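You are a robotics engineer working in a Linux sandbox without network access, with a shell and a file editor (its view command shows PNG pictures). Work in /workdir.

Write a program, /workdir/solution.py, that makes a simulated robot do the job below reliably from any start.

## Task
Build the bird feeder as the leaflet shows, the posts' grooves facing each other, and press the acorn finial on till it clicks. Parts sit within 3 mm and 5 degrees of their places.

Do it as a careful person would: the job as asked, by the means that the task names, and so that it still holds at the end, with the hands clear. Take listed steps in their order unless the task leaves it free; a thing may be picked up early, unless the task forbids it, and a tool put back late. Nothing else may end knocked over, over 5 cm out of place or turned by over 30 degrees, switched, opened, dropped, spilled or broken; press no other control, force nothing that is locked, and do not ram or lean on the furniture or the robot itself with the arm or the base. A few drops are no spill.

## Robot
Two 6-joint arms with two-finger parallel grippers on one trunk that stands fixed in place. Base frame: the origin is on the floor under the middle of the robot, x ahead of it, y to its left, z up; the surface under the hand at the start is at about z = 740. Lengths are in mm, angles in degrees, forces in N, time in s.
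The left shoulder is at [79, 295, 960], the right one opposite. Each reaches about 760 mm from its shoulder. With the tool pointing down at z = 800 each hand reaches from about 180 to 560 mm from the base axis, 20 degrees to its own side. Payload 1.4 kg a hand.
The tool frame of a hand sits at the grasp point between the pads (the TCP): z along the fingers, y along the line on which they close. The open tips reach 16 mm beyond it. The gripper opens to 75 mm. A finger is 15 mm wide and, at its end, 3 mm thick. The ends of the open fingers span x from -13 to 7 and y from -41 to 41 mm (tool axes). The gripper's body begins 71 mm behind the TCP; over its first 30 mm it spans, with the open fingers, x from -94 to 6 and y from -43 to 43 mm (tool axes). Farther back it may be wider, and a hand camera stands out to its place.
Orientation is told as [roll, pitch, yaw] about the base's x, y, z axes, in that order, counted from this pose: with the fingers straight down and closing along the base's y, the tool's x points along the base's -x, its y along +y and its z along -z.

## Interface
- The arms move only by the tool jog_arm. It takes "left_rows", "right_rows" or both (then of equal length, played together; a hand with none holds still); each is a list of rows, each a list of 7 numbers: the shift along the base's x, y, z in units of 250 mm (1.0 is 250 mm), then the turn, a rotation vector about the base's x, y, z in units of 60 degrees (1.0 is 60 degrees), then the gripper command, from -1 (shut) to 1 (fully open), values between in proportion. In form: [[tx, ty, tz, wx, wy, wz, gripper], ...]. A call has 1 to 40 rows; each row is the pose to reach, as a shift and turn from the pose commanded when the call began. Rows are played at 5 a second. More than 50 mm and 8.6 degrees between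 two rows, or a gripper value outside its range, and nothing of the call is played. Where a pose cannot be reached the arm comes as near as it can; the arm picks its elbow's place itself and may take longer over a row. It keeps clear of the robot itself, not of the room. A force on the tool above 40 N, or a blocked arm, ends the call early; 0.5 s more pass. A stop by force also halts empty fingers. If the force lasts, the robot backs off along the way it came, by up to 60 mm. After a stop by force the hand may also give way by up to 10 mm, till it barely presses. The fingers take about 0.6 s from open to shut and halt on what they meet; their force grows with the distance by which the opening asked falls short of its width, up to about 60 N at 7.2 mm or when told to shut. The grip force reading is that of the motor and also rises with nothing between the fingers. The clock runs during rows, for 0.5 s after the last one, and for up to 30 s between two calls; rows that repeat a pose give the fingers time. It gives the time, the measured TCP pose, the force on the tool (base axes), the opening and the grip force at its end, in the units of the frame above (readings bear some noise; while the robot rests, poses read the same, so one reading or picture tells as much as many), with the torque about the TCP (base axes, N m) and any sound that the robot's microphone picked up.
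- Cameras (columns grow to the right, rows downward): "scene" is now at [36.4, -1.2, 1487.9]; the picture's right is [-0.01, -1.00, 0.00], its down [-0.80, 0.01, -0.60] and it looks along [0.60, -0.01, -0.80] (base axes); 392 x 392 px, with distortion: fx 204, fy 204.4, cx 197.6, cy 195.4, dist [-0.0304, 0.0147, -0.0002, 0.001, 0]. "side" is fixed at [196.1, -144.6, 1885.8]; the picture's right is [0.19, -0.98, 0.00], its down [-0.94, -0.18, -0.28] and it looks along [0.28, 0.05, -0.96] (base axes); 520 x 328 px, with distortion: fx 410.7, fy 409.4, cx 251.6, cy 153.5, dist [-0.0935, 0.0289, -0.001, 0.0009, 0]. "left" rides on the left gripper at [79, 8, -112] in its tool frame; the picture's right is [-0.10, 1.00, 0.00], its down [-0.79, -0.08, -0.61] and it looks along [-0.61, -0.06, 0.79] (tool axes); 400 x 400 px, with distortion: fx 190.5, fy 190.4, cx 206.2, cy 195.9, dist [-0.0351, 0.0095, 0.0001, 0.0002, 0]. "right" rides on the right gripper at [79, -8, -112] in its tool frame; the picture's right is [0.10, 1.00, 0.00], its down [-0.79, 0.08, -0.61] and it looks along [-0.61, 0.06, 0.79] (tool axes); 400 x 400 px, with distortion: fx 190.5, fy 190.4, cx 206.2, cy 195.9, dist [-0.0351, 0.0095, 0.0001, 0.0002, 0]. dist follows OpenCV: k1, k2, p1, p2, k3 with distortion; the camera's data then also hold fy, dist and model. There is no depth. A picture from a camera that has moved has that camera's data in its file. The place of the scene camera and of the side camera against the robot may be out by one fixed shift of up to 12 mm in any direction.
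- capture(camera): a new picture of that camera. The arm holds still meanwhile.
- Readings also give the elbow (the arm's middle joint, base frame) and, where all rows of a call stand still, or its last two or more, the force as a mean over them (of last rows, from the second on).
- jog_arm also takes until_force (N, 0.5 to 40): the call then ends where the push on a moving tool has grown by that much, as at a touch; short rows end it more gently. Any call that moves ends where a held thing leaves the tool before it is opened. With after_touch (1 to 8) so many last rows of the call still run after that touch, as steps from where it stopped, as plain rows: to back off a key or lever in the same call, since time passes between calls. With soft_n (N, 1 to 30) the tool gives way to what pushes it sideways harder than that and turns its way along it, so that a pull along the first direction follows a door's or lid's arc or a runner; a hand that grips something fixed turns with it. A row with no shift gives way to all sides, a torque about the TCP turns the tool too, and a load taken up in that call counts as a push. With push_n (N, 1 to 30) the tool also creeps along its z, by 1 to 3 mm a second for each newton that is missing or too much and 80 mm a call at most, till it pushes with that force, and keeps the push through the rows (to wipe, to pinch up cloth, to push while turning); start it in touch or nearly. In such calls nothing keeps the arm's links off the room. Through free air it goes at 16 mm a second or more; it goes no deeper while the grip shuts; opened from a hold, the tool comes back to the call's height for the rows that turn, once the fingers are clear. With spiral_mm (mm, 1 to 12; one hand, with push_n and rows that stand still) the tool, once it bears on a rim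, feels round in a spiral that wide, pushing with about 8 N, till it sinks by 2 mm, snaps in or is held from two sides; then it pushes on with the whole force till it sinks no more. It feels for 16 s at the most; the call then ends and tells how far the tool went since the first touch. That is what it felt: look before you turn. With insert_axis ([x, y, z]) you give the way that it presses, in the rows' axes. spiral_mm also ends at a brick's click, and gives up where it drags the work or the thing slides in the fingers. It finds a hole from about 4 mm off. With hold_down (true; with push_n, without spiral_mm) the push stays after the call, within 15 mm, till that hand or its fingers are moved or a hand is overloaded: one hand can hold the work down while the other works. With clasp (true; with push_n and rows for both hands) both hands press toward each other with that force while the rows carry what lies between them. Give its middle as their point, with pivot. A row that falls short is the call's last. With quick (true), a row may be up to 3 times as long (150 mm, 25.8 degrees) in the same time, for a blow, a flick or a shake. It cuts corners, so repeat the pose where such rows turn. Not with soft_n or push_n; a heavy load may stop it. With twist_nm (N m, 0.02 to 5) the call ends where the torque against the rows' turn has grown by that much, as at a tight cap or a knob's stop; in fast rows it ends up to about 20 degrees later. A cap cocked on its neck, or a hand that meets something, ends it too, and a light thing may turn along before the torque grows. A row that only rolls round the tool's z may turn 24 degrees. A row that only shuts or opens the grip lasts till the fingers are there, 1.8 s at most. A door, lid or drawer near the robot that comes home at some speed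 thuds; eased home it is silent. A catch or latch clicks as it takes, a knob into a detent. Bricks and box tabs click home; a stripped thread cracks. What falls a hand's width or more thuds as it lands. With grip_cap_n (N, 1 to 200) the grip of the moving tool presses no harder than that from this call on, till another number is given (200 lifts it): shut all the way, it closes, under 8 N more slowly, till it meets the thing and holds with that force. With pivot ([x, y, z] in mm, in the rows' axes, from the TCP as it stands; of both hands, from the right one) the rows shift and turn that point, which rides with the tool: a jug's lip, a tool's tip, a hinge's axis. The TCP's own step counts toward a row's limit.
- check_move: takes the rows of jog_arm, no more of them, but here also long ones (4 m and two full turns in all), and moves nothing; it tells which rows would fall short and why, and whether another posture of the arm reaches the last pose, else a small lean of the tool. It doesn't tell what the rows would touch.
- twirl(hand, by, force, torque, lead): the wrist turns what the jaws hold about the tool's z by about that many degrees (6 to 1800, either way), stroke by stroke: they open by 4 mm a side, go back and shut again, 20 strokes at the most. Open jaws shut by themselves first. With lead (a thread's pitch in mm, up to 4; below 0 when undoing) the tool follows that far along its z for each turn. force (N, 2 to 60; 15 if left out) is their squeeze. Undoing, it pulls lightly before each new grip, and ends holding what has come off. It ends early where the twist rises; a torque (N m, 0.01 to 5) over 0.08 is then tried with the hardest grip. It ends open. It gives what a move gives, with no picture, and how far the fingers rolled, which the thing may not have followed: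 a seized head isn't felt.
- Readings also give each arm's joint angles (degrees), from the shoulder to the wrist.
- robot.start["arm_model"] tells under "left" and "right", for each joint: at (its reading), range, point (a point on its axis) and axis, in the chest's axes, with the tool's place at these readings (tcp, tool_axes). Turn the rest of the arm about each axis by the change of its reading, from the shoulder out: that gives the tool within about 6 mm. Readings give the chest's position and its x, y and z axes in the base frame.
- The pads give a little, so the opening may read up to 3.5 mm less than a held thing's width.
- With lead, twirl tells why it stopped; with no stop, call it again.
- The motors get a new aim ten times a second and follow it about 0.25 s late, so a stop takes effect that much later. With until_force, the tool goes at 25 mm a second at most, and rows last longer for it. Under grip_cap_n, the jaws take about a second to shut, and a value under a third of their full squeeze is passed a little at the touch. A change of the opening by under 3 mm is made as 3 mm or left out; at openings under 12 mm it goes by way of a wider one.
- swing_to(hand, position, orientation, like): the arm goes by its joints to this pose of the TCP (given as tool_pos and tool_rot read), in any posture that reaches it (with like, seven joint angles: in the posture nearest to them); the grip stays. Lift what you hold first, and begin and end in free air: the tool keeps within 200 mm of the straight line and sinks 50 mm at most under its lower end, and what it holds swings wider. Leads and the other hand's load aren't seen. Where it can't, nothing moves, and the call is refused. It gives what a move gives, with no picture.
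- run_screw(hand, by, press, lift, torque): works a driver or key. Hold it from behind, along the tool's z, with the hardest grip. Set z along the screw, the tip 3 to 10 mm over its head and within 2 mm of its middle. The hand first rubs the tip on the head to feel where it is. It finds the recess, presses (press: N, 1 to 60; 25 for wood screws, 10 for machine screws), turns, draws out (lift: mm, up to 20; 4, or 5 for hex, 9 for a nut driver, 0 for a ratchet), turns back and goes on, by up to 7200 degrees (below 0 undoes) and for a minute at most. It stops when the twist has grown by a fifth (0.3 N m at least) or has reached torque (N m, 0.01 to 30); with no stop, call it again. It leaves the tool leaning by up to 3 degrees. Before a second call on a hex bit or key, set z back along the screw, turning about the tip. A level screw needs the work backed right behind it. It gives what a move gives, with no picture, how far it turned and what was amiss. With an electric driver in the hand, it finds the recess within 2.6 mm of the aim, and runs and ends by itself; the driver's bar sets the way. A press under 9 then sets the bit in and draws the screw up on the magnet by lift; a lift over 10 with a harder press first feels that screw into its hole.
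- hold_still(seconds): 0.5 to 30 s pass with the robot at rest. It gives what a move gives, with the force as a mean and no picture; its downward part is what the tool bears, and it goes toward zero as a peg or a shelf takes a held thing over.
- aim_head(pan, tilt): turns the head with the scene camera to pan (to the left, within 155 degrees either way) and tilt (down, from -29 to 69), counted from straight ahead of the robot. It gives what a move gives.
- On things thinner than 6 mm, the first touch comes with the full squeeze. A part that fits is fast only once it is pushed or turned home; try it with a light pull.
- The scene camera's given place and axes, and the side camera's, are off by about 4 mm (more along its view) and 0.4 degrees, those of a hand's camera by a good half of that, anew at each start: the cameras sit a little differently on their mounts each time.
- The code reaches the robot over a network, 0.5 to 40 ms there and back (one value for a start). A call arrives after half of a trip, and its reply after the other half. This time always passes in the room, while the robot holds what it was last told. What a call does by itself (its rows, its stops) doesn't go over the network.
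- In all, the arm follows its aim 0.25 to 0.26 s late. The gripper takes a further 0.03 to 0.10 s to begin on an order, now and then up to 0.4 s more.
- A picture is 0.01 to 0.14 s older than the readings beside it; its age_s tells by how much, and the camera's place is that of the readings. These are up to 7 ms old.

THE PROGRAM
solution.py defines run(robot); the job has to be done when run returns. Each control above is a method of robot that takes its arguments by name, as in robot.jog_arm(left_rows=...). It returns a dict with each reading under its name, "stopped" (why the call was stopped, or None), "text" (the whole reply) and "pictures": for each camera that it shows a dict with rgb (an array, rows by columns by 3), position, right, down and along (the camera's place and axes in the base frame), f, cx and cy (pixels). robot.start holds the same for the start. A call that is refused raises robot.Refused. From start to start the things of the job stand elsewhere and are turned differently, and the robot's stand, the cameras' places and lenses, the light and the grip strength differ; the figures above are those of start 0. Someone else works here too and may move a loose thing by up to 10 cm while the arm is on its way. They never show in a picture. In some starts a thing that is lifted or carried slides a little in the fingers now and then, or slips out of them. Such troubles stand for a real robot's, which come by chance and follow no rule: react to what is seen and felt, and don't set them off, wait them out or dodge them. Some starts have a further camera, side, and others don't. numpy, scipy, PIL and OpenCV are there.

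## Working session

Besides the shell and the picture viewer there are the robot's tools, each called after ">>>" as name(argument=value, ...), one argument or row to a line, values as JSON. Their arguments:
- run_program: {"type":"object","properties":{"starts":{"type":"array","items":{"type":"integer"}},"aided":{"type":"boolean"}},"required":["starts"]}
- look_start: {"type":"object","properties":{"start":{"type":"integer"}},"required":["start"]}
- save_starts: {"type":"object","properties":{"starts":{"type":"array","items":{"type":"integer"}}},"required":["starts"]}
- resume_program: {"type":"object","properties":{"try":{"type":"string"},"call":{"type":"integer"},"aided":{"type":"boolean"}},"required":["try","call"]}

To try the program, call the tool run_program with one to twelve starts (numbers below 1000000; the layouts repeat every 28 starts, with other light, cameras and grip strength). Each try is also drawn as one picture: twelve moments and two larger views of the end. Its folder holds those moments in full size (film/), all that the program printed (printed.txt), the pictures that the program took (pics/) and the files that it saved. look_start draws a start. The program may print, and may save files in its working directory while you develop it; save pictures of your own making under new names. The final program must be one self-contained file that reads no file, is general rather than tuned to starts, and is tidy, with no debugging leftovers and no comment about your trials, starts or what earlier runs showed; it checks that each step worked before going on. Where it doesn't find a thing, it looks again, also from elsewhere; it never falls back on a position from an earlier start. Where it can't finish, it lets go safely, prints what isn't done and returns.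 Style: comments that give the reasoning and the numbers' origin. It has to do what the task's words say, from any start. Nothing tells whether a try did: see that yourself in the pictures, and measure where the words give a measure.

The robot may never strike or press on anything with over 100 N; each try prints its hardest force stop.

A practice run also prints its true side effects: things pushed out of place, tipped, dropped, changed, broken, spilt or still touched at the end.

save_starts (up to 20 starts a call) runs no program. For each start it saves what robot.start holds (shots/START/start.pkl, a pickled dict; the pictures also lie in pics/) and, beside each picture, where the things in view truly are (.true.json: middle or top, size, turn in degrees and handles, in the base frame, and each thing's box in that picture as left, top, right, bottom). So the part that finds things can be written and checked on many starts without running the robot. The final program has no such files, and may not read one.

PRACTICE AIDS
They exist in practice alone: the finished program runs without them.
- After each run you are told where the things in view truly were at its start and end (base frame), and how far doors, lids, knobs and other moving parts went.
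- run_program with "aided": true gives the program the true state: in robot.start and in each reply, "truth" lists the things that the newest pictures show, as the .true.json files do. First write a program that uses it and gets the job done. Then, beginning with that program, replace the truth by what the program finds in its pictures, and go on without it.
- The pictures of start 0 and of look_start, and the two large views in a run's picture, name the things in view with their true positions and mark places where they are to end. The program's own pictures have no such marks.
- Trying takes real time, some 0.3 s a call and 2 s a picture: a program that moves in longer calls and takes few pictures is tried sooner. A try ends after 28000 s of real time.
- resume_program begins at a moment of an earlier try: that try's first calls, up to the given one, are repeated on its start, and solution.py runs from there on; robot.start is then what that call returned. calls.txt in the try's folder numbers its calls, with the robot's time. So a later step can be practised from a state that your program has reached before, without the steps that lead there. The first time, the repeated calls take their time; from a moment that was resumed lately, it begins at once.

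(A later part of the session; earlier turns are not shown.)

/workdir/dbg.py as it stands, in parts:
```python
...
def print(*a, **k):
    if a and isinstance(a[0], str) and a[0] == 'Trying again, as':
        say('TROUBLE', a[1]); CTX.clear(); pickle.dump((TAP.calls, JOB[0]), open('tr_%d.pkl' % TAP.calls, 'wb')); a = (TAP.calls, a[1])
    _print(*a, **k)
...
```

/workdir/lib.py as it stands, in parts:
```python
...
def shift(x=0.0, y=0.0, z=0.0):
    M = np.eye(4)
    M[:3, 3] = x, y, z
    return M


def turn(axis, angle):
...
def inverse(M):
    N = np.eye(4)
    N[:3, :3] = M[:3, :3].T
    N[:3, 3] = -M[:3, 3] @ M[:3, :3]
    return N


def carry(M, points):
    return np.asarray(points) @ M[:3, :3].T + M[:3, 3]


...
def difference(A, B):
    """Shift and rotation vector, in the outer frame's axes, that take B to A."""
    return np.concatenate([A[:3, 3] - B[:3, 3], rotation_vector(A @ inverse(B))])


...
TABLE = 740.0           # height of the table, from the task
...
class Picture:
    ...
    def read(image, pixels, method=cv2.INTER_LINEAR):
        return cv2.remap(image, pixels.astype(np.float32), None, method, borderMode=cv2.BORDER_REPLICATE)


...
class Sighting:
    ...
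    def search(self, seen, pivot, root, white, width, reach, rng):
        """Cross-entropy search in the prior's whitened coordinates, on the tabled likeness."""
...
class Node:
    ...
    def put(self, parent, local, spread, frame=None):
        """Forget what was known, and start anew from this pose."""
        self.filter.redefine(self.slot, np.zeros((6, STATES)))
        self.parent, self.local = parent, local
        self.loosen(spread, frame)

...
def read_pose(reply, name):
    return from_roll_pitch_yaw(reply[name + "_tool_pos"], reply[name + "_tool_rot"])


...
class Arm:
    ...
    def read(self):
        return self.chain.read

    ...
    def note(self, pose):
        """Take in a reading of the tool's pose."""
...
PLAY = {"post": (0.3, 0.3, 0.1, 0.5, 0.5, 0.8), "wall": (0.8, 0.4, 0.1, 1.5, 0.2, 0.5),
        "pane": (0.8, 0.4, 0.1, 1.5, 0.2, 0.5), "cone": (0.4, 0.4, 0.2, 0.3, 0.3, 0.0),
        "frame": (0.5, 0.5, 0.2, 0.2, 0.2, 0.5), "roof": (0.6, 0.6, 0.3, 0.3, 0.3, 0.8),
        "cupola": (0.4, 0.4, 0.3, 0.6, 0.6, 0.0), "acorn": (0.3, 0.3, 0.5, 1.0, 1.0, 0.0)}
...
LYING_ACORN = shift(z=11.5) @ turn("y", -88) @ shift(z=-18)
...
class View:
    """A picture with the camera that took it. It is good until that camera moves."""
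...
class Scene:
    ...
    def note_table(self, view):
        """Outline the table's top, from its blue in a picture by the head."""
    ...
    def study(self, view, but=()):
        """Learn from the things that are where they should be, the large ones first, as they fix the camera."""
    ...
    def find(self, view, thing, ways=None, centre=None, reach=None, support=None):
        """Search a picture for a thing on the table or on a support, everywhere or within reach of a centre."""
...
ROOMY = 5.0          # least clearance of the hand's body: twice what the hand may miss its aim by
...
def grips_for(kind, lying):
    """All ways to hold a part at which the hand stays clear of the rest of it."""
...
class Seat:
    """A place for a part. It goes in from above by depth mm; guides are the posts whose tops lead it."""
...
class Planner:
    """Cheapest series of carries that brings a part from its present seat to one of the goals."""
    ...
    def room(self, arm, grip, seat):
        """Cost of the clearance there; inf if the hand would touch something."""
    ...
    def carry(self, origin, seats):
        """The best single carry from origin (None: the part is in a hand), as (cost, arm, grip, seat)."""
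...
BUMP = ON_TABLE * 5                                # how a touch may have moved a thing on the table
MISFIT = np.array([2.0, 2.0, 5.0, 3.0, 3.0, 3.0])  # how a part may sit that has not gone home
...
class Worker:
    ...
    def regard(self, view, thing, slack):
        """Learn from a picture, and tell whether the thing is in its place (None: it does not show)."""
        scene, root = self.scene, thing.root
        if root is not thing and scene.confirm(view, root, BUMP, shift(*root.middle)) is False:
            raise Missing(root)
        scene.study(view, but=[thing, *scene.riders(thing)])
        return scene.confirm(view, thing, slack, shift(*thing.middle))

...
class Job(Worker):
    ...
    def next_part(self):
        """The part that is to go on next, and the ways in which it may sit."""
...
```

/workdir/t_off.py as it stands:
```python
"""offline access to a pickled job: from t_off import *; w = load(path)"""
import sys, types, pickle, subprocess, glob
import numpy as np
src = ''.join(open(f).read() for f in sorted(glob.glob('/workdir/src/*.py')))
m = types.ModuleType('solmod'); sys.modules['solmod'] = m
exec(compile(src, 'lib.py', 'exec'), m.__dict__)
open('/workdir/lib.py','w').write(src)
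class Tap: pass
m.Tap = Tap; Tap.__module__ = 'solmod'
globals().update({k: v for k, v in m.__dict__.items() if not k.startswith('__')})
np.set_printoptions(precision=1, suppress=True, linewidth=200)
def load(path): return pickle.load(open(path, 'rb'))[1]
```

```bash
cd /workdir; cat src/60_scene*
```

```text
# ---------------------------------------------------------------------------
# The scene: all things, and how pictures find and follow them.
# ---------------------------------------------------------------------------

ON_TABLE = np.array([1.0, 1.0, 0.0, 0.0, 0.0, 1.0])
# How far from flat a part may rest that fell onto something: the base's rim lifts one side by 8 mm.
PROPPED = np.array([0.0, 0.0, 5.0, 8.0, 8.0, 0.0])
# Symmetry about z in degrees (0: round).
SYMMETRY = {"base": 90, "frame": 90, "roof": 90, "post": 360, "wall": 180, "pane": 180,
            "cone": 0, "cupola": 0, "acorn": 0, "post rack": 180, "panel rack": 360}
# How far a part can shift and lean in a hole or slot, about its foot.
PLAY = {"post": (0.3, 0.3, 0.1, 0.5, 0.5, 0.8), "wall": (0.8, 0.4, 0.1, 1.5, 0.2, 0.5),
        "pane": (0.8, 0.4, 0.1, 1.5, 0.2, 0.5), "cone": (0.4, 0.4, 0.2, 0.3, 0.3, 0.0),
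        "frame": (0.5, 0.5, 0.2, 0.2, 0.2, 0.5), "roof": (0.6, 0.6, 0.3, 0.3, 0.3, 0.8),
        "cupola": (0.4, 0.4, 0.3, 0.6, 0.6, 0.0), "acorn": (0.3, 0.3, 0.5, 1.0, 1.0, 0.0)}
# The middle of the part of a hand's picture that the fingers leave free, in the tool's axes.
SIGHT_LINE = np.array([-0.26, 0.0, 0.966])
LYING_ACORN = shift(z=11.5) @ turn("y", -88) @ shift(z=-18)
LYING = {"acorn": LYING_ACORN, "post": shift(z=12) @ turn("y", -90) @ shift(z=-TENON - POST_BODY / 2)}


def attitudes(kind, support=None):
    """The ways in which a thing may rest on the table, or on a support."""
    if support and kind in ("cone", "cupola"):
        # Tipped about its edge by something as high as the base's peg.
        tipped = shift(-26) @ turn("y", -22) @ shift(26)
        return [np.eye(4)] + [turn("z", yaw) @ tipped for yaw in range(0, 360, 45)]
    if kind == "leaflet":
        return [turn("z", yaw) for yaw in range(-40, 41, 10)]
    if kind == "acorn":
        return [turn("z", yaw) @ LYING_ACORN for yaw in range(0, 360, 20)] + [np.eye(4)]
    if kind == "post":
        return [turn("z", yaw) @ LYING[kind] for yaw in range(0, 360, 10)]
    return [turn("z", -yaw) for yaw in range(0, SYMMETRY[kind] or 1, 10)]


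class View:
    """A picture with the camera that took it. It is good until that camera moves."""

    def __init__(self, picture, camera):
        self.picture, self.camera = picture, camera
        self.seen = {}


class Scene:
    def __init__(self, robot):
        self.robot, self.filter, self.rng = robot, Filter(), np.random.default_rng(0)
        self.left, self.right = self.arms = Arm(self, "left", 1), Arm(self, "right", -1)
        self.head = Node(self.filter, None, np.eye(4), np.zeros(6))
        self.head_reported, self.balances = None, {}
        kinds = ["leaflet", "base", "panel rack", "post rack", "roof", "frame", "cupola", "cone", "acorn"]
        self.loose = [Thing(self.filter, kind) for kind in kinds]
        (self.leaflet, self.base, self.panel_rack, self.post_rack,
         self.roof, self.frame, self.cupola, self.cone, self.acorn) = self.loose
        self.posts = [Thing(self.filter, "post") for _ in RACK_SLOTS]
        self.panels = [Thing(self.filter, kind) for kind in PANELS]
        self.post_holes = [Seat(self.post_rack, shift(x, 0, 10), TENON) for x in RACK_SLOTS]
        slots = [Seat(self.panel_rack, shift(x, 0, 8) @ turn("z", 90), 20.0) for x in RACK_SLOTS]
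        for part, seat in zip(self.posts + self.panels, self.post_holes + slots):
            part.seat = seat
            part.put(seat.parent, seat.local, PLAY[part.kind])
        self.things = self.loose + self.posts + self.panels
        self.table_top, self.clicked, self.least_gap = None, False, ROOMY

    def take(self, reply):
        self.clicked |= any(sound in str(reply.get("heard")) for sound in ("snap", "click"))
        for arm in self.arms:
            arm.note(read_pose(reply, arm.name))
            arm.gap = reply[arm.name + "_finger_gap"]

    def note_table(self, view):
        """Outline the table's top, from its blue in a picture by the head."""
        blue = cv2.erode((view.picture.match("table") > 0.5).astype(np.uint8), np.ones((3, 3), np.uint8))
        patches = cv2.findContours(blue, cv2.RETR_EXTERNAL, cv2.CHAIN_APPROX_SIMPLE)[0]
        largest = max(map(cv2.contourArea, patches), default=0)
        if largest < 0.02 * blue.size:
            raise Trouble("the table is not to be seen")
        pixels = np.vstack([patch for patch in patches if cv2.contourArea(patch) > 0.15 * largest])
        eye, rays = view.camera.pose[:3, 3], view.picture.rays(pixels) @ view.camera.pose[:3, :3].T
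        self.table_top = cv2.convexHull((eye + rays * (TABLE - eye[2]) / rays[:, 2:])[:, :2].astype(np.float32))

    def inland(self, points):
        """How far these points all are from the table's edge; under 0 if one is beyond it."""
        return min(cv2.pointPolygonTest(self.table_top, (float(x), float(y)), True) for x, y, *_ in points)

    def riders(self, thing):
        return [other for other in self.things if other.rides_on(thing)]

    def buried(self, thing, pose):
        """Whether a thing at this pose would have its middle inside a base, frame or rack."""
        middle = carry(pose, thing.shape.centre)[None]
        return any(other.shape.heights(carry(inverse(other.pose), middle)).max(2).min() < 0
                   for other in self.loose if other.found and other.kind in TOPS and other is not thing)

    def obstacles(self, arm=None, without=(), extra=()):
        """All that this arm has to keep clear of; without an arm, all but the arms."""
        members, balls = self.arms[arm is self.left].body() if arm else ([], [])
        members += [(thing.shape, thing.pose) for thing in self.things
                    if thing.found and thing not in without and not (arm and thing is arm.load)]
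        return Cluster([*members, *extra], balls)

    def blockers(self, camera, without, absent=None):
        """What may hide something from a camera: shapes, each with a swell in mm, and balls."""
        bodies = [(thing.shape, thing.pose, 0.3) for thing in self.things if thing.found and thing not in without]
        balls = []
        for arm in self.arms:
            members, links = arm.body()
            if arm is absent:
                continue
            if camera is arm.camera:
                bodies += [(shape, pose, 1.5) for shape, pose in members if shape is not HAND_CAMERA]
            else:
                bodies += [(shape, pose, 3.0) for shape, pose in members]
                balls += list(links)
        return bodies, balls

    def look(self, arm=None):
        """A new picture from a hand, or from the head."""
        name = arm.name if arm else "scene"
        picture = Picture(self.robot.capture(camera=name)["pictures"][name], self.balances.get(name))
        self.balances[name] = picture.balance
        if arm:
            return View(picture, arm.camera)
        if self.head_reported is None or np.abs(difference(picture.reported, self.head_reported)).max() > 0.5:
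            # The task's figures: a fixed shift of up to 12 mm, and about 4 mm and 0.4 degrees on top.
            self.head.put(None, picture.reported, [8.0, 8.0, 9.0, 0.5, 0.5, 0.5])
        self.head_reported = picture.reported
        return View(picture, self.head)

    def sight(self, view, thing, slack=None, frame=None, riders=()):
        """Fit a thing's edges. Slack widens the doubt along a frame's axes."""
        pivot = shift(*thing.middle)
        slopes = thing.slopes_against(view.camera, pivot)
        spread = self.filter.spread(slopes)
        if slack is not None:
            root = np.linalg.solve(twists(pivot), twists(pivot if frame is None else frame)) * slack
            spread = spread + root @ root.T
        group = [thing, *riders]
        members = [(member.shape, member.pose) for member in group]
        sighting = Sighting(view.picture, view.camera.pose, members, *self.blockers(view.camera, group),
                            pivot[:3, 3], spread, self.rng)
        sighting.slopes = slopes
        return sighting

    def believe(self, view, thing, sighting):
        self.filter.learn(sighting.slopes, sighting.information, sighting.evidence)
        view.seen[thing], thing.missed = sighting, 0
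        if thing.kind == "post" and not thing.fitted and view.camera is not self.head:
            self.note_grooves(view, thing)

    def size_in(self, view, thing):
        """Radius in px of a thing that is at least partly in the picture, else 0."""
        local = carry(inverse(view.camera.pose) @ thing.pose, thing.shape.corners)
        share = (view.picture.contains(view.picture.project(local)) & (local[:, 2] > 20)).mean()
        return math.sqrt(share) * thing.shape.radius * view.picture.focal[0] / np.linalg.norm(local.mean(0))

    def study(self, view, but=()):
        """Learn from the things that are where they should be, the large ones first, as they fix the camera."""
        sizes = {thing: self.size_in(view, thing) for thing in self.things
                 if thing.found and thing not in (self.leaflet, *but, *view.seen)}
        for thing in sorted(sizes, key=lambda thing: -sizes[thing] / (1 + 2 * (thing.parent is not None))):
            if sizes[thing] > 9:
                sighting = self.sight(view, thing)
                if sighting.good:
                    self.believe(view, thing, sighting)
                elif sighting.expected > 150 and sighting.edge_share < 0.35 and sighting.colour_share < 0.5:
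                    thing.missed += 1
        if self.panel_rack in view.seen and all(panel.parent is self.panel_rack for panel in self.panels):
            self.note_tints(view)

    def taken(self, view, without):
        """The pixels that belong to other things and to the arms."""
        taken, to_camera = np.zeros(view.picture.size[::-1], np.float32), inverse(view.camera.pose)
        bodies, balls = self.blockers(view.camera, without)
        hulls = [carry(pose, hull) for shape, pose, _ in bodies if shape.colour != "glass" for hull in shape.hulls]
        hulls += [ball[:3] + np.vstack([square(ball[3], -ball[3]), square(ball[3], ball[3])]) for ball in balls]
        for hull in hulls:
            local = carry(to_camera, hull)
            if local[:, 2].min() > 20:
                cv2.fillConvexPoly(taken, cv2.convexHull(view.picture.project(local).round().astype(np.int32)), 1)
        return taken

    def find(self, view, thing, ways=None, centre=None, reach=None, support=None):
        """Search a picture for a thing on the table or on a support, everywhere or within reach of a centre."""
        riders = self.riders(thing)
        level, ground = (TABLE + TOPS[support.kind], support.shape.colour) if support else (TABLE, "table")
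        members = [(member.shape, inverse(thing.pose) @ member.pose) for member in (thing, *riders)]
        pitch = 70 if view.camera is self.head else 45
        if centre is None:
            places = itertools.product(range(170, 1050, pitch), range(-700, 701, pitch), [level])
        else:
            steps = pitch * np.arange(-(reach // pitch) - 1, reach // pitch + 2)
            places = [(centre[0] + x, centre[1] + y, level) for x in steps for y in steps
                      if math.hypot(x, y) < reach + pitch * 0.6]
        places = [place for place in places if self.inland([place]) > -pitch]
        taken = self.taken(view, (thing, *riders, support))
        search = Search(view.picture, view.camera.pose, members, pitch, ground, taken)
        ranked = [(score, pose) for score, pose in search.ranked(places, ways or attitudes(thing.kind, support))
                  if self.inland([pose[:3, 3]]) > 0 and not self.buried(thing, pose)
                  and (support is None or support.is_under(carry(pose, thing.shape.centre)))]
        slack = ON_TABLE * (6, 6, 0, 0, 0, 8) * (2 if view.camera is self.head else 1) + PROPPED * bool(support)
        tried, best = [], (0.3, None, None)
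        for score, pose in ranked:
            if score < max(0.2, 0.7 * ranked[0][0]) or len(tried) == 6:
                break
            if any(np.linalg.norm(difference(pose, other) / (15, 15, 15, 25, 25, 25)) < 1 for other in tried):
                continue
            tried.append(pose)
            was = thing.parent, thing.local
            thing.parent, thing.local = None, pose
            sighting = self.sight(view, thing, slack, riders=riders)
            thing.parent, thing.local = was
            merit = score * (0.3 + sighting.edge_share) * (0.3 + sighting.colour_share)
            if merit > best[0] and sighting.edge_share > 0.45:
                best = merit, pose, sighting
        _, pose, sighting = best
        if sighting is None:
            return False
        thing.put(None, pose, slack + (0, 0, 0.1, 0.05, 0.05, 0), shift(*carry(pose, thing.shape.centre)))
        self.believe(view, thing, sighting)
        if support:
            thing.hang_on(support)
        if view.camera is self.head:
            thing.loosen(ON_TABLE * (2, 2, 0, 0, 0, 60 / thing.shape.radius), shift(*thing.middle))
        for member in (thing, *riders):
            member.found, view.seen[member] = True, sighting
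        return True

    def sample(self, view, thing, image, points):
        """An image's values at points of a thing; nan where they are hidden."""
        points, eye = carry(thing.pose, points), view.camera.pose
        bodies, balls = self.blockers(view.camera, [thing])
        local = carry(inverse(eye), points)
        pixels = view.picture.project(local)
        shown = (unhidden(eye[:3, 3], points, bodies + [(thing.shape, thing.pose, -0.35)], balls)
                 & view.picture.contains(pixels) & (local[:, 2] > 20))
        return np.where(shown, Picture.read(image, pixels[None])[0], np.nan)

    def note_grooves(self, view, post):
        """Add to the evidence for a groove in the post's +x, +y, -x and -y faces.

        A groove is darker than its flanks by 0.5 or more in log light, wood grain by 0.2 at most.
        """
        top = TENON + POST_BODY
        shade = np.log(view.picture.light.mean(2) + 0.004)
        to_camera = inverse(view.camera.pose) @ post.pose
        for k, middle in itertools.product(range(4), (np.linspace((12, 0, 30), (12, 0, top - 5), 10),
                                                      np.linspace((8.5, 0, top), (11, 0, top), 3))):
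            lines = [carry(turn("z", 90 * k), middle + (0, y, 0)) for y in (-7.3, -1, 1, 7.3)]
            left, near, far, right = (self.sample(view, post, shade, line) for line in lines)
            dark = np.minimum(left, right) - np.minimum(near, far)
            one, other = (view.picture.project(carry(to_camera, line)) for line in lines[::3])
            along = one[-1] - one[0]
            width = np.abs((other - one) @ (along[1], -along[0])) / np.linalg.norm(along) * 5.2 / 14.6
            post.grooves[k] += np.nansum((np.clip(dark, 0, 0.7) - 0.35) * np.clip(width - 1.2, 0, 2))
        pairs = post.grooves + np.roll(post.grooves, -1)
        k = int(pairs.argmax())
        if k:
            post.rename_axes(turn("z", 90 * k))
            post.grooves = np.roll(post.grooves, -k)

    def note_tints(self, view):
        """Tell the walls from the panes, which take 0.15 or more of log red out of what lies behind them."""
        for panel in self.panels:
            eye = carry(inverse(panel.pose), view.camera.pose[:3, 3])
            if abs(eye[1]) > 0.15 * np.linalg.norm(eye):
                points = [(x, math.copysign(2, eye[1]), z) for x in (-28, 0, 28) for z in (45, 65, 85)]
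                red = self.sample(view, panel, view.picture.chroma[..., 0], points)
                panel.tints += list(red[np.isfinite(red)])
        self.panels.sort(key=lambda panel: -np.median(panel.tints or 0.04))
        for panel, kind in zip(self.panels, PANELS):
            panel.kind = kind

    def confirm(self, view, thing, slack, frame=None, scales=(1.0,)):
        """Is the thing, with what stands on it, within slack of its place? None if the picture does not tell."""
        riders = self.riders(thing)
        best, loose, doubtful = self.sight(view, thing, riders=riders), None, False
        for scale in scales:
            if best.length > 40 and best.edged(0.85):
                break
            wide = self.sight(view, thing, scale * slack, frame, riders=riders)
            doubtful |= wide.good
            # A wider search always finds somewhat more, so it has to do clearly better.
            better = wide.score > 1.12 * best.score + 6 and wide.edged(best.edge_share - 0.05)
            # A panel's few straight edges are easily matched by others behind it: the farther off, the more must show.
            least = 0.55 + (thing.kind in PANELS) * min(wide.surprise, 15) / 75
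            if wide.good and wide.edged(least) and (better or not best.edged(0.55)):
                best, loose = wide, scale * slack
        # Deep shade may spoil the colours, but so many edges do not lie right by chance.
        if not (best.good or best.length > 40 and best.edged(0.75)):
            # Right edges alone tell neither way, nor do right colours where the riders' shade dims the edges.
            doubtful |= best.edge_share > 0.8 or bool(riders) and best.colour_share > 0.85
            return None if doubtful or best.expected < 70 else False
        if loose is not None:
            thing.loosen(loose, frame)
        if loose is not None or not riders:
            self.believe(view, thing, best)
        return True

    def vantage(self, arm, point, distance, probes, unlike=(), hidden=(), margin=35.0):
        """Readings at which a hand's camera sees the probe points, from a direction unlike those given."""
        choices = []
        for azimuth, tilt, far in itertools.product(range(-180, 180, 20), range(-15, 80, 15), (1.0, 1.25, 1.6, 2.1)):
            pose = turn("z", azimuth) @ turn("y", -tilt) @ TOOL_DOWN
            pose[:3, 3] = point - pose[:3, :3] @ (arm.mount[:3, 3] + far * distance * SIGHT_LINE)
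            read = arm.solve(pose, 6)
            if read is not None:
                way = pose[:3, :3] @ SIGHT_LINE
                cost = (np.abs(read - arm.read).max() / 150 + 1.5 * (far - 1) + abs(tilt - 30) / 100
                        + sum(3 * (way @ other) ** 2 for other in unlike))
                choices.append((cost, len(choices), read, pose))
        moving, obstacles = arm.laden(), self.obstacles(arm)
        bodies, balls = self.blockers(arm.camera, hidden, arm)
        best = math.inf, None
        for cost, _, read, pose in sorted(choices):
            if cost > best[0]:
                break
            cost += 4 * (1 - unhidden(carry(pose, arm.mount[:3, 3]), probes, bodies, balls).mean())
            if cost < best[0] and arm.clearance(read, moving, obstacles, margin) >= margin:
                best = cost, read
        return best[1]
```

```bash
cd /workdir; cat src/40_est*; cat src/80_fit*
```

```text
# ---------------------------------------------------------------------------
# The estimate: one Kalman filter over the errors of arms, cameras and parts.
# Only relative poses matter, and it keeps track of how well each is known.
# ---------------------------------------------------------------------------

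STATES = 200  # room for 6 per pose (17 things, 2 tools, 3 cameras) and 15 per arm
FREE = 1e4    # a spread that says nothing
# Degrees by which a link trails its motor; the arm's weight takes up the play of the other joints.
BACKLASH = np.array([0.13, 0.0, 0.0, 0.0, 0.06, 0.03])


class Filter:
    def __init__(self):
        self.covariance = np.zeros((STATES, STATES))
        self.nodes, self.used = [], 0

    def enrol(self, node, spread):
        slot = slice(self.used, self.used + len(spread))
        self.covariance[slot, slot] = np.diag(np.square(spread))
        self.nodes.append(node)
        self.used = slot.stop
        return slot

    def spread(self, slopes):
        return slopes @ self.covariance @ slopes.T

    def learn(self, slopes, information, evidence):
        cross = self.covariance @ slopes.T
        gain = cross @ np.linalg.inv(np.eye(len(slopes)) + information @ slopes @ cross)
        self.covariance -= gain @ information @ cross.T
        self.covariance = (self.covariance + self.covariance.T) / 2
        change = gain @ evidence
        for node in self.nodes:
            node.absorb(change[node.slot])

    def redefine(self, slot, slopes):
        """Make these states the given combination of the present ones."""
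        self.covariance[slot] = slopes @ self.covariance
        self.covariance[:, slot] = self.covariance @ slopes.T


class Node:
    """A pose that rides on a parent (None: the table). Its error is a nudge in its own axes."""

    def __init__(self, filter_, parent, local, spread):
        self.filter, self.parent, self.local = filter_, parent, local
        self.slot = filter_.enrol(self, spread)

    @property
    def pose(self):
        return self.local if self.parent is None else self.parent.pose @ self.local

    def absorb(self, change):
        self.local = self.local @ nudge(change)

    def slopes(self):
        """The node's twist per unit of each state."""
        slopes = np.zeros((6, STATES)) if self.parent is None else self.parent.slopes()
        slopes[:, self.slot] = twists(self.pose)
        return slopes

    def slopes_against(self, other, frame):
        """The nudge of this node against the other, in a frame's axes and about its origin."""
        return np.linalg.solve(twists(frame), self.slopes() - (0 if other is None else other.slopes()))

    def doubt(self, other, frame):
        return np.sqrt(np.diag(self.filter.spread(self.slopes_against(other, frame))))

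    def rides_on(self, other):
        return self.parent is other or (isinstance(self.parent, Node) and self.parent.rides_on(other))

    def hang_on(self, parent):
        """From now on move with this parent; nothing that is known gets lost."""
        pose = self.pose
        self.filter.redefine(self.slot, self.slopes_against(parent, pose))
        self.parent, self.local = parent, pose if parent is None else inverse(parent.pose) @ pose

    def put(self, parent, local, spread, frame=None):
        """Forget what was known, and start anew from this pose."""
        self.filter.redefine(self.slot, np.zeros((6, STATES)))
        self.parent, self.local = parent, local
        self.loosen(spread, frame)

    def loosen(self, spread, frame=None):
        """The node may have moved on its parent by so much along and about a frame's axes."""
        root = np.linalg.solve(twists(self.pose), twists(self.pose if frame is None else frame)) * spread
        self.filter.covariance[self.slot, self.slot] += root @ root.T

    def pin(self, other, pose, spread, frame):
        """Contact with the other tells that the node is at this pose, to within spread along the frame's axes."""
        move = inverse(frame) @ pose @ inverse(self.pose) @ frame
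        information = np.diag(1 / np.square(spread))
        self.filter.learn(self.slopes_against(other, frame), information, information @ difference(move, np.eye(4)))


class Chain:
    """The true pose of a hand from its joint readings.

    The task puts the hands 2 to 6 degrees off their readings. That is modelled as an offset per joint
    (about 1 degree in the arm and 2 in the wrist), a sag in step with each joint's load, and one shift.
    """

    def __init__(self, filter_, side, read):
        self.side, self.bias, self.read = side, np.zeros(15), read
        self.slot = filter_.enrol(self, [1.2, 1.2, 1.2, 2.5, 2.5, 2.5] + [0.0, 0.1, 0.1, 0.3, 0.3, 0.3] + [12.0] * 3)
        self.set(read)

    def set(self, motors):
        self.motors, self.read = motors, np.clip(self.read, motors - BACKLASH, motors + BACKLASH)
        self.torques = own_weight_torques(self.side, motors)
        self.absorb(0)

    def absorb(self, change):
        self.bias = self.bias + change
        self.true = self.read + self.bias[:6] + self.bias[6:12] * self.torques
        self.pose = shift(*self.bias[12:]) @ chain(self.side, self.true)[2]

    def slopes(self):
        joints = jacobian(self.side, self.true, -self.bias[12:])
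        slopes = np.zeros((6, STATES))
        slopes[:, self.slot] = np.hstack([joints, joints * self.torques, np.eye(6)[:, :3]])
        return slopes


class Thing(Node):
    def __init__(self, filter_, kind):
        super().__init__(filter_, None, np.eye(4), np.zeros(6))
        self.kind, self.found, self.fitted, self.jammed, self.seat = kind, False, False, False, None
        self.haunts = []    # the seats that it came from or was bound for: it may drop into them
        self.missed = 0     # pictures in a row that should have shown it, and did not
        self.fell = False   # out of a hand, and not picked up since
        self.grooves, self.tints = np.zeros(4), []

    def rename_axes(self, rotation):
        """The thing stands as it stood, but its axes turn out to be these."""
        self.local = self.local @ rotation
        self.filter.redefine(self.slot, twists(rotation).T @ np.eye(STATES)[self.slot])

    def is_under(self, point):
        """Whether a point lies over the thing, or within 10 mm of that."""
        return (np.abs(carry(inverse(self.pose), point)) < self.shape.corners.max(0) + 10)[:2].all()

    @property
    def root(self):
        return self.parent.root if isinstance(self.parent, Thing) else self

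    @property
    def shape(self):
        return SHAPES[self.kind]

    @property
    def middle(self):
        return carry(self.pose, self.shape.centre)


# ---------------------------------------------------------------------------
# Leading a held part into its seat.
#
# The joints stick and slip, so a part lands 1 to 3 mm from its aim, and the
# seats leave it 0.5 to 1.5 mm. But the wrist is soft (some 0.15 N per mm),
# so it is safe to aim a few mm through a wall and let that guide the part;
# and the readings tell to 0.5 mm whether it has sunk in. The forces stay
# under 1 N sideways, as about 2 N would slide the base.
# ---------------------------------------------------------------------------

SUNK = 3.0   # mm under the mouth: more than a part that stands on the rim can seem to be


class Fitting:
    def __init__(self, arm, seat):
        self.arm, self.part, self.seat = arm, arm.load, seat

    def tool(self, height, aside=(0, 0), lean=(0, 0), corner=(0, 0), yaw=0.0):
        """The hand's pose with a corner of the part's foot so high over the mouth, leaning about that corner."""
        leaning = nudge(np.array([0, 0, 0, -lean[1], lean[0], yaw]), (*corner, 0))
        return self.seat.pose @ shift(*aside, self.seat.depth + height) @ leaning @ inverse(self.part.local)

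    def height(self, corner=(0, 0)):
        return carry(inverse(self.seat.pose) @ self.part.pose, (*corner, 0))[2] - self.seat.depth

    def stroke(self, legs, corner=(0, 0)):
        """Legs are (pose, force in the seat's axes, rows). Tells whether the corner ended in the seat."""
        axes = self.seat.pose[:3, :3]
        if not self.arm.stroke([(pose, axes @ force, rows) for pose, force, rows in legs],
                               carry(self.part.local, (*corner, 0))):
            raise Jammed(f"the {self.part.kind} met something")
        return self.height(corner) < -SUNK

    def ease(self, pose):
        """How well the arm can take this pose: the higher the better, under 0 not at all."""
        arm = self.arm
        read = arm.solve(pose)
        if read is None:
            return -1.0
        gap = arm.clearance(read, bare_hand(None), arm.scene.obstacles(arm), 25.0)
        return min(joint_room(read), gap - 4, 15.0)

    def choose(self, poses):
        """A corner whose poses the arm takes with ease; by chance, so that a retry differs."""
        ways = np.array(CORNERS)
        eases = np.array([min(map(self.ease, poses(way))) for way in ways])
        return ways[(eases * self.arm.scene.rng.uniform(0.6, 1, len(ways))).argmax()]

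    def touch(self, pose_at, corner):
        """Set a corner down from straight above, till the readings show it at the mouth."""
        self.arm.settle(pose_at(5), carry(self.part.local, (*corner, 0)), (2.0, 2.0, 4.0))
        for depth in (2.0, 3.0, 5.0):
            self.stroke([(pose_at(-depth), NO_FORCE, 3)], corner)
            if self.height(corner) < 0.3:
                break

    def peck(self, aside):
        """Straight down onto a pin, whose chamfer centres the part."""
        sunk = self.stroke([(self.tool(6, aside), NO_FORCE, 4), (self.tool(-7, aside), NO_FORCE, 5),
                            (self.tool(-7, aside), -0.5 * UP, 1)])
        # A part that lands on the pin's top skids aside by some mm. Drawn back across the pin, it drops on.
        for push in (0.5, 0.5, 1.2):
            foot = carry(inverse(self.seat.pose), self.part.pose[:3, 3])[:2]
            sunk = sunk or self.stroke([(self.tool(-7, aside - foot), -push * UP, 5)])
        return sunk

    def corner_first(self, aside, half, lean):
        """Dip one corner of a square plug well inside the hole, slide it into the hole's corner, and stand it up."""
        def pose(way, height, outward, angle=lean):
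            return self.tool(height, aside + way * outward, way * angle, way * half)

        way = self.choose(lambda way: [pose(way, 5, -3.5), pose(way, -3.5, 2.5)])
        self.touch(lambda height: pose(way, height, -3.5), way * half)
        push = np.array([*(0.45 * way), -0.5])
        self.stroke([(pose(way, -3, -3.5), -0.5 * UP, 1), (pose(way, -3.5, 2), push, 5),
                     (pose(way, -5, 1.5, 0), push, 6), (pose(way, -8, 1, 0), -0.7 * UP, 3)], way * half)
        # The arm gives under that push, so a post on the rim may seem 5 mm in; one that is in gets to 8 mm or more.
        return self.height(-way * half) < -3 / 8 * self.seat.depth

    def between_posts(self, aside):
        """Lead a panel into both grooves from the side.

        A post leans by up to 6 mm at the lightest touch, so it cannot guide a corner from above. But
        one that an edge holds aside falls upright as soon as that edge is swept past its groove.
        """
        def pose(way, height, outward, across=0.0, lean=12):
            return self.tool(height, aside + way * (outward, across), (way[0] * lean, 0), way * (PANEL_HALF, 0))

        way = self.choose(lambda way: [pose(way, 6, -6.5), pose(way, -11, 7.5, 0, 0)])
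        corner = way * (PANEL_HALF, 0)
        # The panel is 4.3 mm longer at each end than the gap; this lean keeps its other end over the pin.
        self.arm.settle(pose(way, 6, -6.5), carry(self.part.local, (*corner, 0)), (1.7, 2.5, 4.0))
        if not any(self.stroke([(pose(way, -depth, -6.5), NO_FORCE, 4)], corner) for depth in (5, 6, 8)):
            return False
        sweep = [(pose(way, -8, -2, across), NO_FORCE, rows) for across, rows in ((0, 3), (3.5, 3), (-3.5, 6), (0, 3))]
        # Pushing that post aside makes room for the other end.
        stand_up = [(pose(way, -9, 7.5, 0, 10), NO_FORCE, 4), (pose(way, -11, 7.5, 0, 0), NO_FORCE, 6)]
        if not self.stroke(sweep + stand_up, -corner):
            return False
        self.sweep(12, way * (1, 3.5))
        return True

    def sweep(self, depth, aside):
        """Wag a panel's foot across the grooves, so that both its edges drop into them."""
        along, across = aside
        self.stroke([(self.tool(-depth, (along, y)), NO_FORCE, rows)
                     for y, rows in ((0, 4), (across, 3), (-across, 6), (across / 2, 5), (0, 2))])

    def enter(self, aside):
        """One try at getting the part's foot into the seat, aimed so many mm aside."""
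        if self.part.kind == "post":
            return self.corner_first(aside, 7, 7)
        if self.part.kind == "roof":
            return self.corner_first(aside, 37, 2.5)
        return self.between_posts(aside) if self.part.kind in PANELS else self.peck(aside)

    def lower(self):
        """Down to the bottom of the seat with a light push, and a wiggle if it binds. Tells whether it got there."""
        home = self.tool(-self.seat.depth)
        if self.part.kind in PANELS:
            # On top of a post it would turn in the fingers under a long push; a short one only makes the hand swerve.
            probe = self.tool(-min(36, self.seat.depth))
            self.stroke([(probe, NO_FORCE, 5)])
            if np.linalg.norm(self.arm.miss(probe, self.part.local[:3, 3])[:3]) > 10:
                return False
        for attempt, way in enumerate(CORNERS):
            rows = int((self.height() + self.seat.depth) / 7) + 2
            self.stroke([(home, NO_FORCE, rows), (home, -1.5 * UP, 2)])
            short = self.height() + self.seat.depth
            # A panel that keeps stopping a little short has slid in the fingers; the look after letting go will tell.
            if short < (5 + attempt if self.part.kind in PANELS else 1.8):
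                return True
            if self.part.kind in PANELS:
                # An edge that has missed its groove wedges 9 mm or more over the floor.
                self.stroke([(self.tool(-20), NO_FORCE, 12)])
                self.sweep(14, np.multiply(way, (1, 5)))
            else:
                self.stroke([(self.tool(-self.seat.depth, way), -3 * UP, 3), (home, -3 * UP, 2)])
        return self.height() + self.seat.depth < 4

    def lift(self):
        """Straight back out of the seat, as far over its mouth as the arm reaches."""
        heights = [height for height in (HOVER, 16, 10) if self.arm.solve(self.tool(height), -1) is not None]
        self.arm.line(self.tool(max(heights, default=5)), 8)
```

```bash
cd /workdir; cat > t_232.py <<'E'
from t_off import *
import time
w=load('runs/049_start176/ck_12.pkl'); sc=w.scene
sc.__dict__.setdefault('least_gap',ROOMY)
part,goals=w.next_part()
P=shift(348,-200,TABLE)@turn('z',120)@LYING_ACORN
print(P[:3,2])
for name,pose in [('rest',P)]+[('z%.1f'%z,shift(z=z)@P) for z in (-0.3,-0.6,-1,-1.5,-2,-3,2,4)]+[('pitch%d'%a,P@shift(z=18)@turn('y',a)@shift(z=-18)) for a in (-6,-3,3,6)]+[('roll%d'%a,P@turn('z',a)) for a in (-10,-6,-3,3,6,10)]:
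    part.local=pose
    pl=Planner(sc,part)
    print(name,'%.1f'%pl.carry(pl.origin,goals)[0],'%.1f'%pl.carry(pl.origin,[pl.origin])[0], sum(pl.room(sc.right,g,pl.origin)<1e9 for g in grips_for('acorn',True)))
E
python3 t_232.py
```

```text
[ 0.5 -0.9  0. ]
rest 1.9 0.5 211
z-0.3 1.9 0.5 211
z-0.6 1.9 0.5 211
z-1.0 1.9 0.5 180
z-1.5 1.9 0.5 157
z-2.0 1.9 0.5 128
z-3.0 2.3 0.5 55
z2.0 1.9 0.5 212
z4.0 1.9 0.5 217
pitch-6 2.1 0.5 158
pitch-3 2.0 0.5 193
pitch3 1.8 0.5 182
pitch6 1.7 0.5 136
roll-10 inf 0.9 30
roll-6 2.0 0.6 110
roll-3 1.9 0.5 178
roll3 1.9 0.5 181
roll6 2.0 0.5 116
roll10 inf 0.9 29
```

```bash
cd /workdir; python3 - <<'E'
import glob,re
for f in sorted(glob.glob('runs/0[3-6]*/log.txt')):
    L=open(f).read().split('\n')
    state=None
    for l in L:
        if 'SEAT ' in l and 'SEATED' not in l:
            m=re.search(r'SEAT (\w+) \[(.*)\]',l); z=float(m.group(2).split()[2]); state=[m.group(1),z,False] if z<753 else None
        if state and 'SHIFTED '+state[0] in l: state[2]=True
        if state and 'PICK '+state[0] in l:
            if state[2]: print(f[5:-8],state,l[12:])
            state=None
E
cat runs/062_start232/pics/409_right.json; cat replay.py | head -40
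```

```text
{"position": [298.8, -115.9, 905.9], "right": [0.8288, 0.5587, -0.0316], "down": [0.4133, -0.5731, 0.7076], "along": [0.3772, -0.5995, -0.7059], "f": 190.5, "cx": 206.2, "cy": 195.9, "fy": 190.4, "dist": [-0.0351, 0.0095, 0.0001, 0.0002, 0], "model": "radial", "age_s": 0.029}"""replay.py RUN CK UPTO : feed logged replies to the current code (valid till decisions diverge)"""
import sys, pickle, os, glob
run, ck, upto = sys.argv[1], sys.argv[2], int(sys.argv[3])
d = '/workdir/runs/' + run
os.makedirs('/tmp/rp', exist_ok=True); os.chdir('/tmp/rp')
g = {'__name__': '__main__'}
exec(open('/workdir/solution.py').read().replace("if isinstance(_v, type) and _v.__module__ == __name__", "if isinstance(_v, type) and _v.__module__ == '__main__'"), g)
calls = pickle.load(open(d + '/calls.pkl', 'rb')); shots = {c: s for c, s, _ in pickle.load(open(d + '/shots.pkl', 'rb'))}
class Stop(BaseException): pass
class R:
    Refused = ValueError
    start = {'t': 5}
    def __getattr__(s, name):
        def call(**k):
            i = g['TAP'].calls
            if i >= upto: raise Stop
            n, kk, r = calls[i]
            if n != name: print('diverged at', i, name, n); raise Stop
            r = dict(r)
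            if name == 'capture': r['pictures'] = dict([shots[i + 1]])
            return r
        return call
g['TAP'] = g['Tap'](R())
job = g['restore'](d + '/ck_%s.pkl' % ck)
try: job.build()
except Stop: pass
g['OUT'].flush(); print(open('log.txt').read())
```

```bash
cd /workdir; sed -n 1,75p src/30_pic*; ls runs/062_start232/pics | grep png | tr '\n' ' '
```

```text
# ---------------------------------------------------------------------------
# Pictures: colours, and the fit of a shape's edges to the edges seen.
# ---------------------------------------------------------------------------

# The materials' colours, sampled from pictures, as (log red/green, log blue/green) from neutral grey.
# Shade and blur move a colour toward grey, so each is a ray: its usual value, the weakest and
# strongest share of that, and the angle by which it may stray.
COLOURS = {
    "table": ((-0.13, 0.16), 0.4, 2.5, 40),
    "green": ((-0.21, -0.23), 0.35, 2.0, 32),
    "pale": ((0.135, -0.27), 0.3, 1.6, 17),
    "oak": ((0.26, -0.48), 0.55, 2.0, 12),
    "cedar": ((0.45, -0.37), 0.35, 2.0, 13),
    "red": ((0.72, -0.19), 0.35, 2.5, 20),
}
PAINTS = [*COLOURS, "glass", "paper"]
GAMMA = 2.0  # of the cameras' brightness values
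STEP = 0.25  # px between the points at which a line across an edge is read


def soft(x):
    return np.clip(0.5 + x, 0, 1)


def first_balance(rgb):
    """A camera's gain and its grey, from an open view. The table is its bluest part, and fills over a tenth of it."""
    smooth = cv2.GaussianBlur(rgb, (0, 0), 3.0) + 4
    blueness = smooth[..., 2] / smooth[..., 1]
    table = np.median(smooth[blueness >= np.percentile(blueness, 92)], 0)
    # The limits on brightness below suit a table at 110 of 255, or brighter.
    return max(1.0, 110 / float(table.mean())), np.log(table[::2] / table[1]) - COLOURS["table"][0]


class Picture:
    def __init__(self, shot, balance=None):
        self.reported = shift(*shot["position"])
        u, _, vt = np.linalg.svd(np.array([shot["right"], shot["down"], shot["along"]]).T)
        self.reported[:3, :3] = u @ vt
        self.focal = np.array([shot["f"], shot.get("fy", shot["f"])])
        self.centre = np.array([shot["cx"], shot["cy"]])
        self.distortion = np.array(shot.get("dist", np.zeros(5)), float)
        rgb = np.asarray(shot["rgb"], np.float32)[..., :3]
        self.size = np.array(rgb.shape[1::-1])
        gain, grey = balance or first_balance(rgb)
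        rgb = gain * rgb
        # Blur spreads light, not its gamma-coded value: only in linear light is an edge where it seems.
        self.light = (rgb / 255) ** GAMMA
        smooth = cv2.GaussianBlur(rgb, (0, 0), 0.7) + 4
        self.bright = smooth.mean(2)
        chroma = np.log(smooth[..., ::2] / smooth[..., 1:2])
        # The blue table is the white balance; a picture with little of it keeps the camera's last one.
        red, blue = np.moveaxis(chroma - grey, 2, 0)
        table = (blue - red > 0.14) & (blue > 0.03) & (self.bright > 45)
        if table.mean() > (0.2 if balance else 0.01):
            grey = np.median(chroma[table], 0) - COLOURS["table"][0]
        self.balance, self.chroma = (gain, grey), (chroma - grey).astype(np.float32)
        self.matches = {}

    def match(self, colour):
        """How well each pixel fits the colour, from 0 to 1."""
        if colour not in self.matches:
            red, blue = self.chroma[..., 0], self.chroma[..., 1]
            if colour == "glass":    # a pane takes red out of whatever lies behind it
                fit = soft((0.09 - red) / 0.08) * (1 - self.match("table"))
            elif colour == "paper":
                fit = soft((0.13 - np.hypot(red - 0.015, blue + 0.04)) / 0.05) * soft((self.bright - 110) / 30)
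            else:
                (u, v), weakest, strongest, stray = COLOURS[colour]
                along, across = (red * u + blue * v) / (u * u + v * v), (red * v - blue * u) / (u * u + v * v)
                fit = (soft((along - weakest) / 0.25) * soft((strongest - along) / 0.4)
                       * soft((stray - np.abs(np.arctan2(across, along)) / RAD) / (0.6 * stray)))
            self.matches[colour] = fit.astype(np.float32)
        return self.matches[colour]

    def project(self, points):
000_left.png 000_right.png 000_scene.png 000_side.png 004_scene.png 007_right.png 009_right.png 014_left.png 016_left.png 021_right.png 023_right.png 026_right.png 034_right.png 036_right.png 042_right.png 045_right.png 047_right.png 054_right.png 057_right.png 061_left.png 064_left.png 066_left.png 068_left.png 076_left.png 078_left.png 086_left.png 090_right.png 093_right.png 095_right.png 101_right.png 104_right.png 113_right.png 117_left.png 119_left.png 121_left.png 127_left.png 129_left.png 137_left.png 141_right.png 144_right.png 146_right.png 153_right.png 155_right.png 163_right.png 168_left.png 170_left.png 172_left.png 177_left.png 180_left.png 188_left.png 190_left.png 192_left.png 198_left.png 200_left.png 208_left.png 212_left.png 214_left.png 219_left.png 221_right.png 225_left.png 235_right.png 238_right.png 240_right.png 246_right.png 248_left.png 250_right.png 260_left.png 263_left.png 266_left.png 273_left.png 276_right.png 278_left.png 288_right.png 291_left.png 293_left.png 299_left.png 301_right.png 303_left.png 314_right.png 317_left.png 319_left.png 325_left.png 327_right.png 329_left.png 339_right.png 342_right.png 344_right.png 349_right.png 351_right.png 356_right.png 359_right.png 361_right.png 366_right.png 368_right.png 376_right.png 378_right.png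 381_right.png 388_right.png 390_right.png 395_right.png 398_right.png 400_right.png 405_right.png 409_right.png 
```

>>> save_starts(
  starts=[232],
)

```text
shots/232: start.pkl, pics/000_scene.true.json, pics/000_right.true.json, pics/000_left.true.json, pics/000_side.true.json
```

```bash
cd /workdir; cat > t_232b.py <<'E'
from t_off import *
import json, cv2, sys
start=pickle.load(open('shots/232/start.pkl','rb'))
class R:
    Refused=ValueError
R.start=start
old=load('runs/049_start176/ck_12.pkl')
def shot(n):
    f=glob.glob('runs/062_start232/pics/%03d_*.png'%n)[0]
    j=json.load(open(f[:-3]+'json')); j['rgb']=cv2.imread(f)[...,::-1]
    return f.split('_')[-1][:-4], j
def trial(seed):
    w=Job(R); sc=w.scene; sc.rng=np.random.default_rng(seed)
    arm=sc.right
    rep=inverse(read_pose(start,'right'))@Picture(start['pictures']['right']).reported
    def look(n):
        name,j=shot(n); p=Picture(j,sc.balances.get(name)); sc.balances[name]=p.balance
        if name=='scene':
            sc.head.put(None,p.reported,[8,8,9,.5,.5,.5]); return View(p,sc.head)
        arm.note(p.reported@inverse(rep)); return View(p,arm.camera)
    v=look(4); sc.note_table(v)
    for t in sc.loose: sc.find(v,t)
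    for n in (7,9): sc.study(look(n))
    v=look(21); sc.study(v)
    # built state, as in the earlier run of this layout
    m={id(a):b for a,b in zip(old.scene.things,sc.things)}
    sc.base.put(None,shift(491,-51,TABLE)@turn('z',-62),BUMP*0.4)
    for a,b in zip(old.scene.things,sc.things):
        if a.fitted:
            b.kind=a.kind; b.put(m[id(a.parent)],a.local,PLAY[a.kind]); b.fitted=b.found=True; b.seat=Seat(b.parent,b.local,1)
    arm.gap=56
    for n in (376,):
        sc.study(look(n),but=[sc.cupola])
    arm.gap=66
    for n in (378,381): sc.study(look(n),but=[sc.cupola])
    v=look(395); sc.study(v)
    a=sc.acorn; arm.gap=42
    v=look(398); sc.study(v,but=[a]); print('find',sc.find(v,a,None,(560,-284,750),30),a.middle,a.pose[:3,2])
    v=look(400); print(w.regard(v,a,0.6*BUMP),a.middle)
    a.put(None,shift(350,-200,TABLE)@turn('z',120)@LYING_ACORN,0.6*BUMP)
    arm.gap=24; v=look(405); sc.study(v,but=[a]); print([t.kind for t in v.seen])
    for spot in ((360,-220),(340,-200),(360,-200),(340,-180)):
        import copy
        keep=copy.deepcopy(w); s=keep.scene; A=s.acorn; s.right.gap=42
        A.put(None,shift(*spot,TABLE)@turn('z',120)@LYING_ACORN,0.6*BUMP); p0=A.pose
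        name,j=shot(409); p=Picture(j,s.balances.get(name)); s.right.note(p.reported@inverse(rep)); v=View(p,s.right.camera)
        print(spot,keep.regard(v,A,MISFIT),A.middle,difference(inverse(p0)@A.pose,np.eye(4)))
        part,goals=keep.next_part(); pl=Planner(s,A); print('   plan',pl.carry(pl.origin,goals)[0],pl.carry(pl.origin,[pl.origin])[0])
trial(0)
E
python3 t_232b.py
```

```text
find True [ 564.  -280.3  751.5] [1.  0.2 0. ]
True [ 565.2 -281.1  751.5]
['base']
(360, -220) False [ 360.  -220.   751.5] [0. 0. 0. 0. 0. 0.]
   plan 1.8973510519359773 0.46362543724783584
(340, -200) True [ 349.6 -197.7  751.6] [-0.8 -9.6  2.8 -0.5  2.5  0. ]
   plan 1.7559466085582338 0.4874756100321845
(360, -200) True [ 354.  -201.2  747.6] [-4.7  5.7 -2.1 -0.3  2.7 -0. ]
   plan inf inf
(340, -180) False [ 340.  -180.   751.5] [0. 0. 0. 0. 0. 0.]
   plan 1.8668287590793025 0.5244145114563193
```

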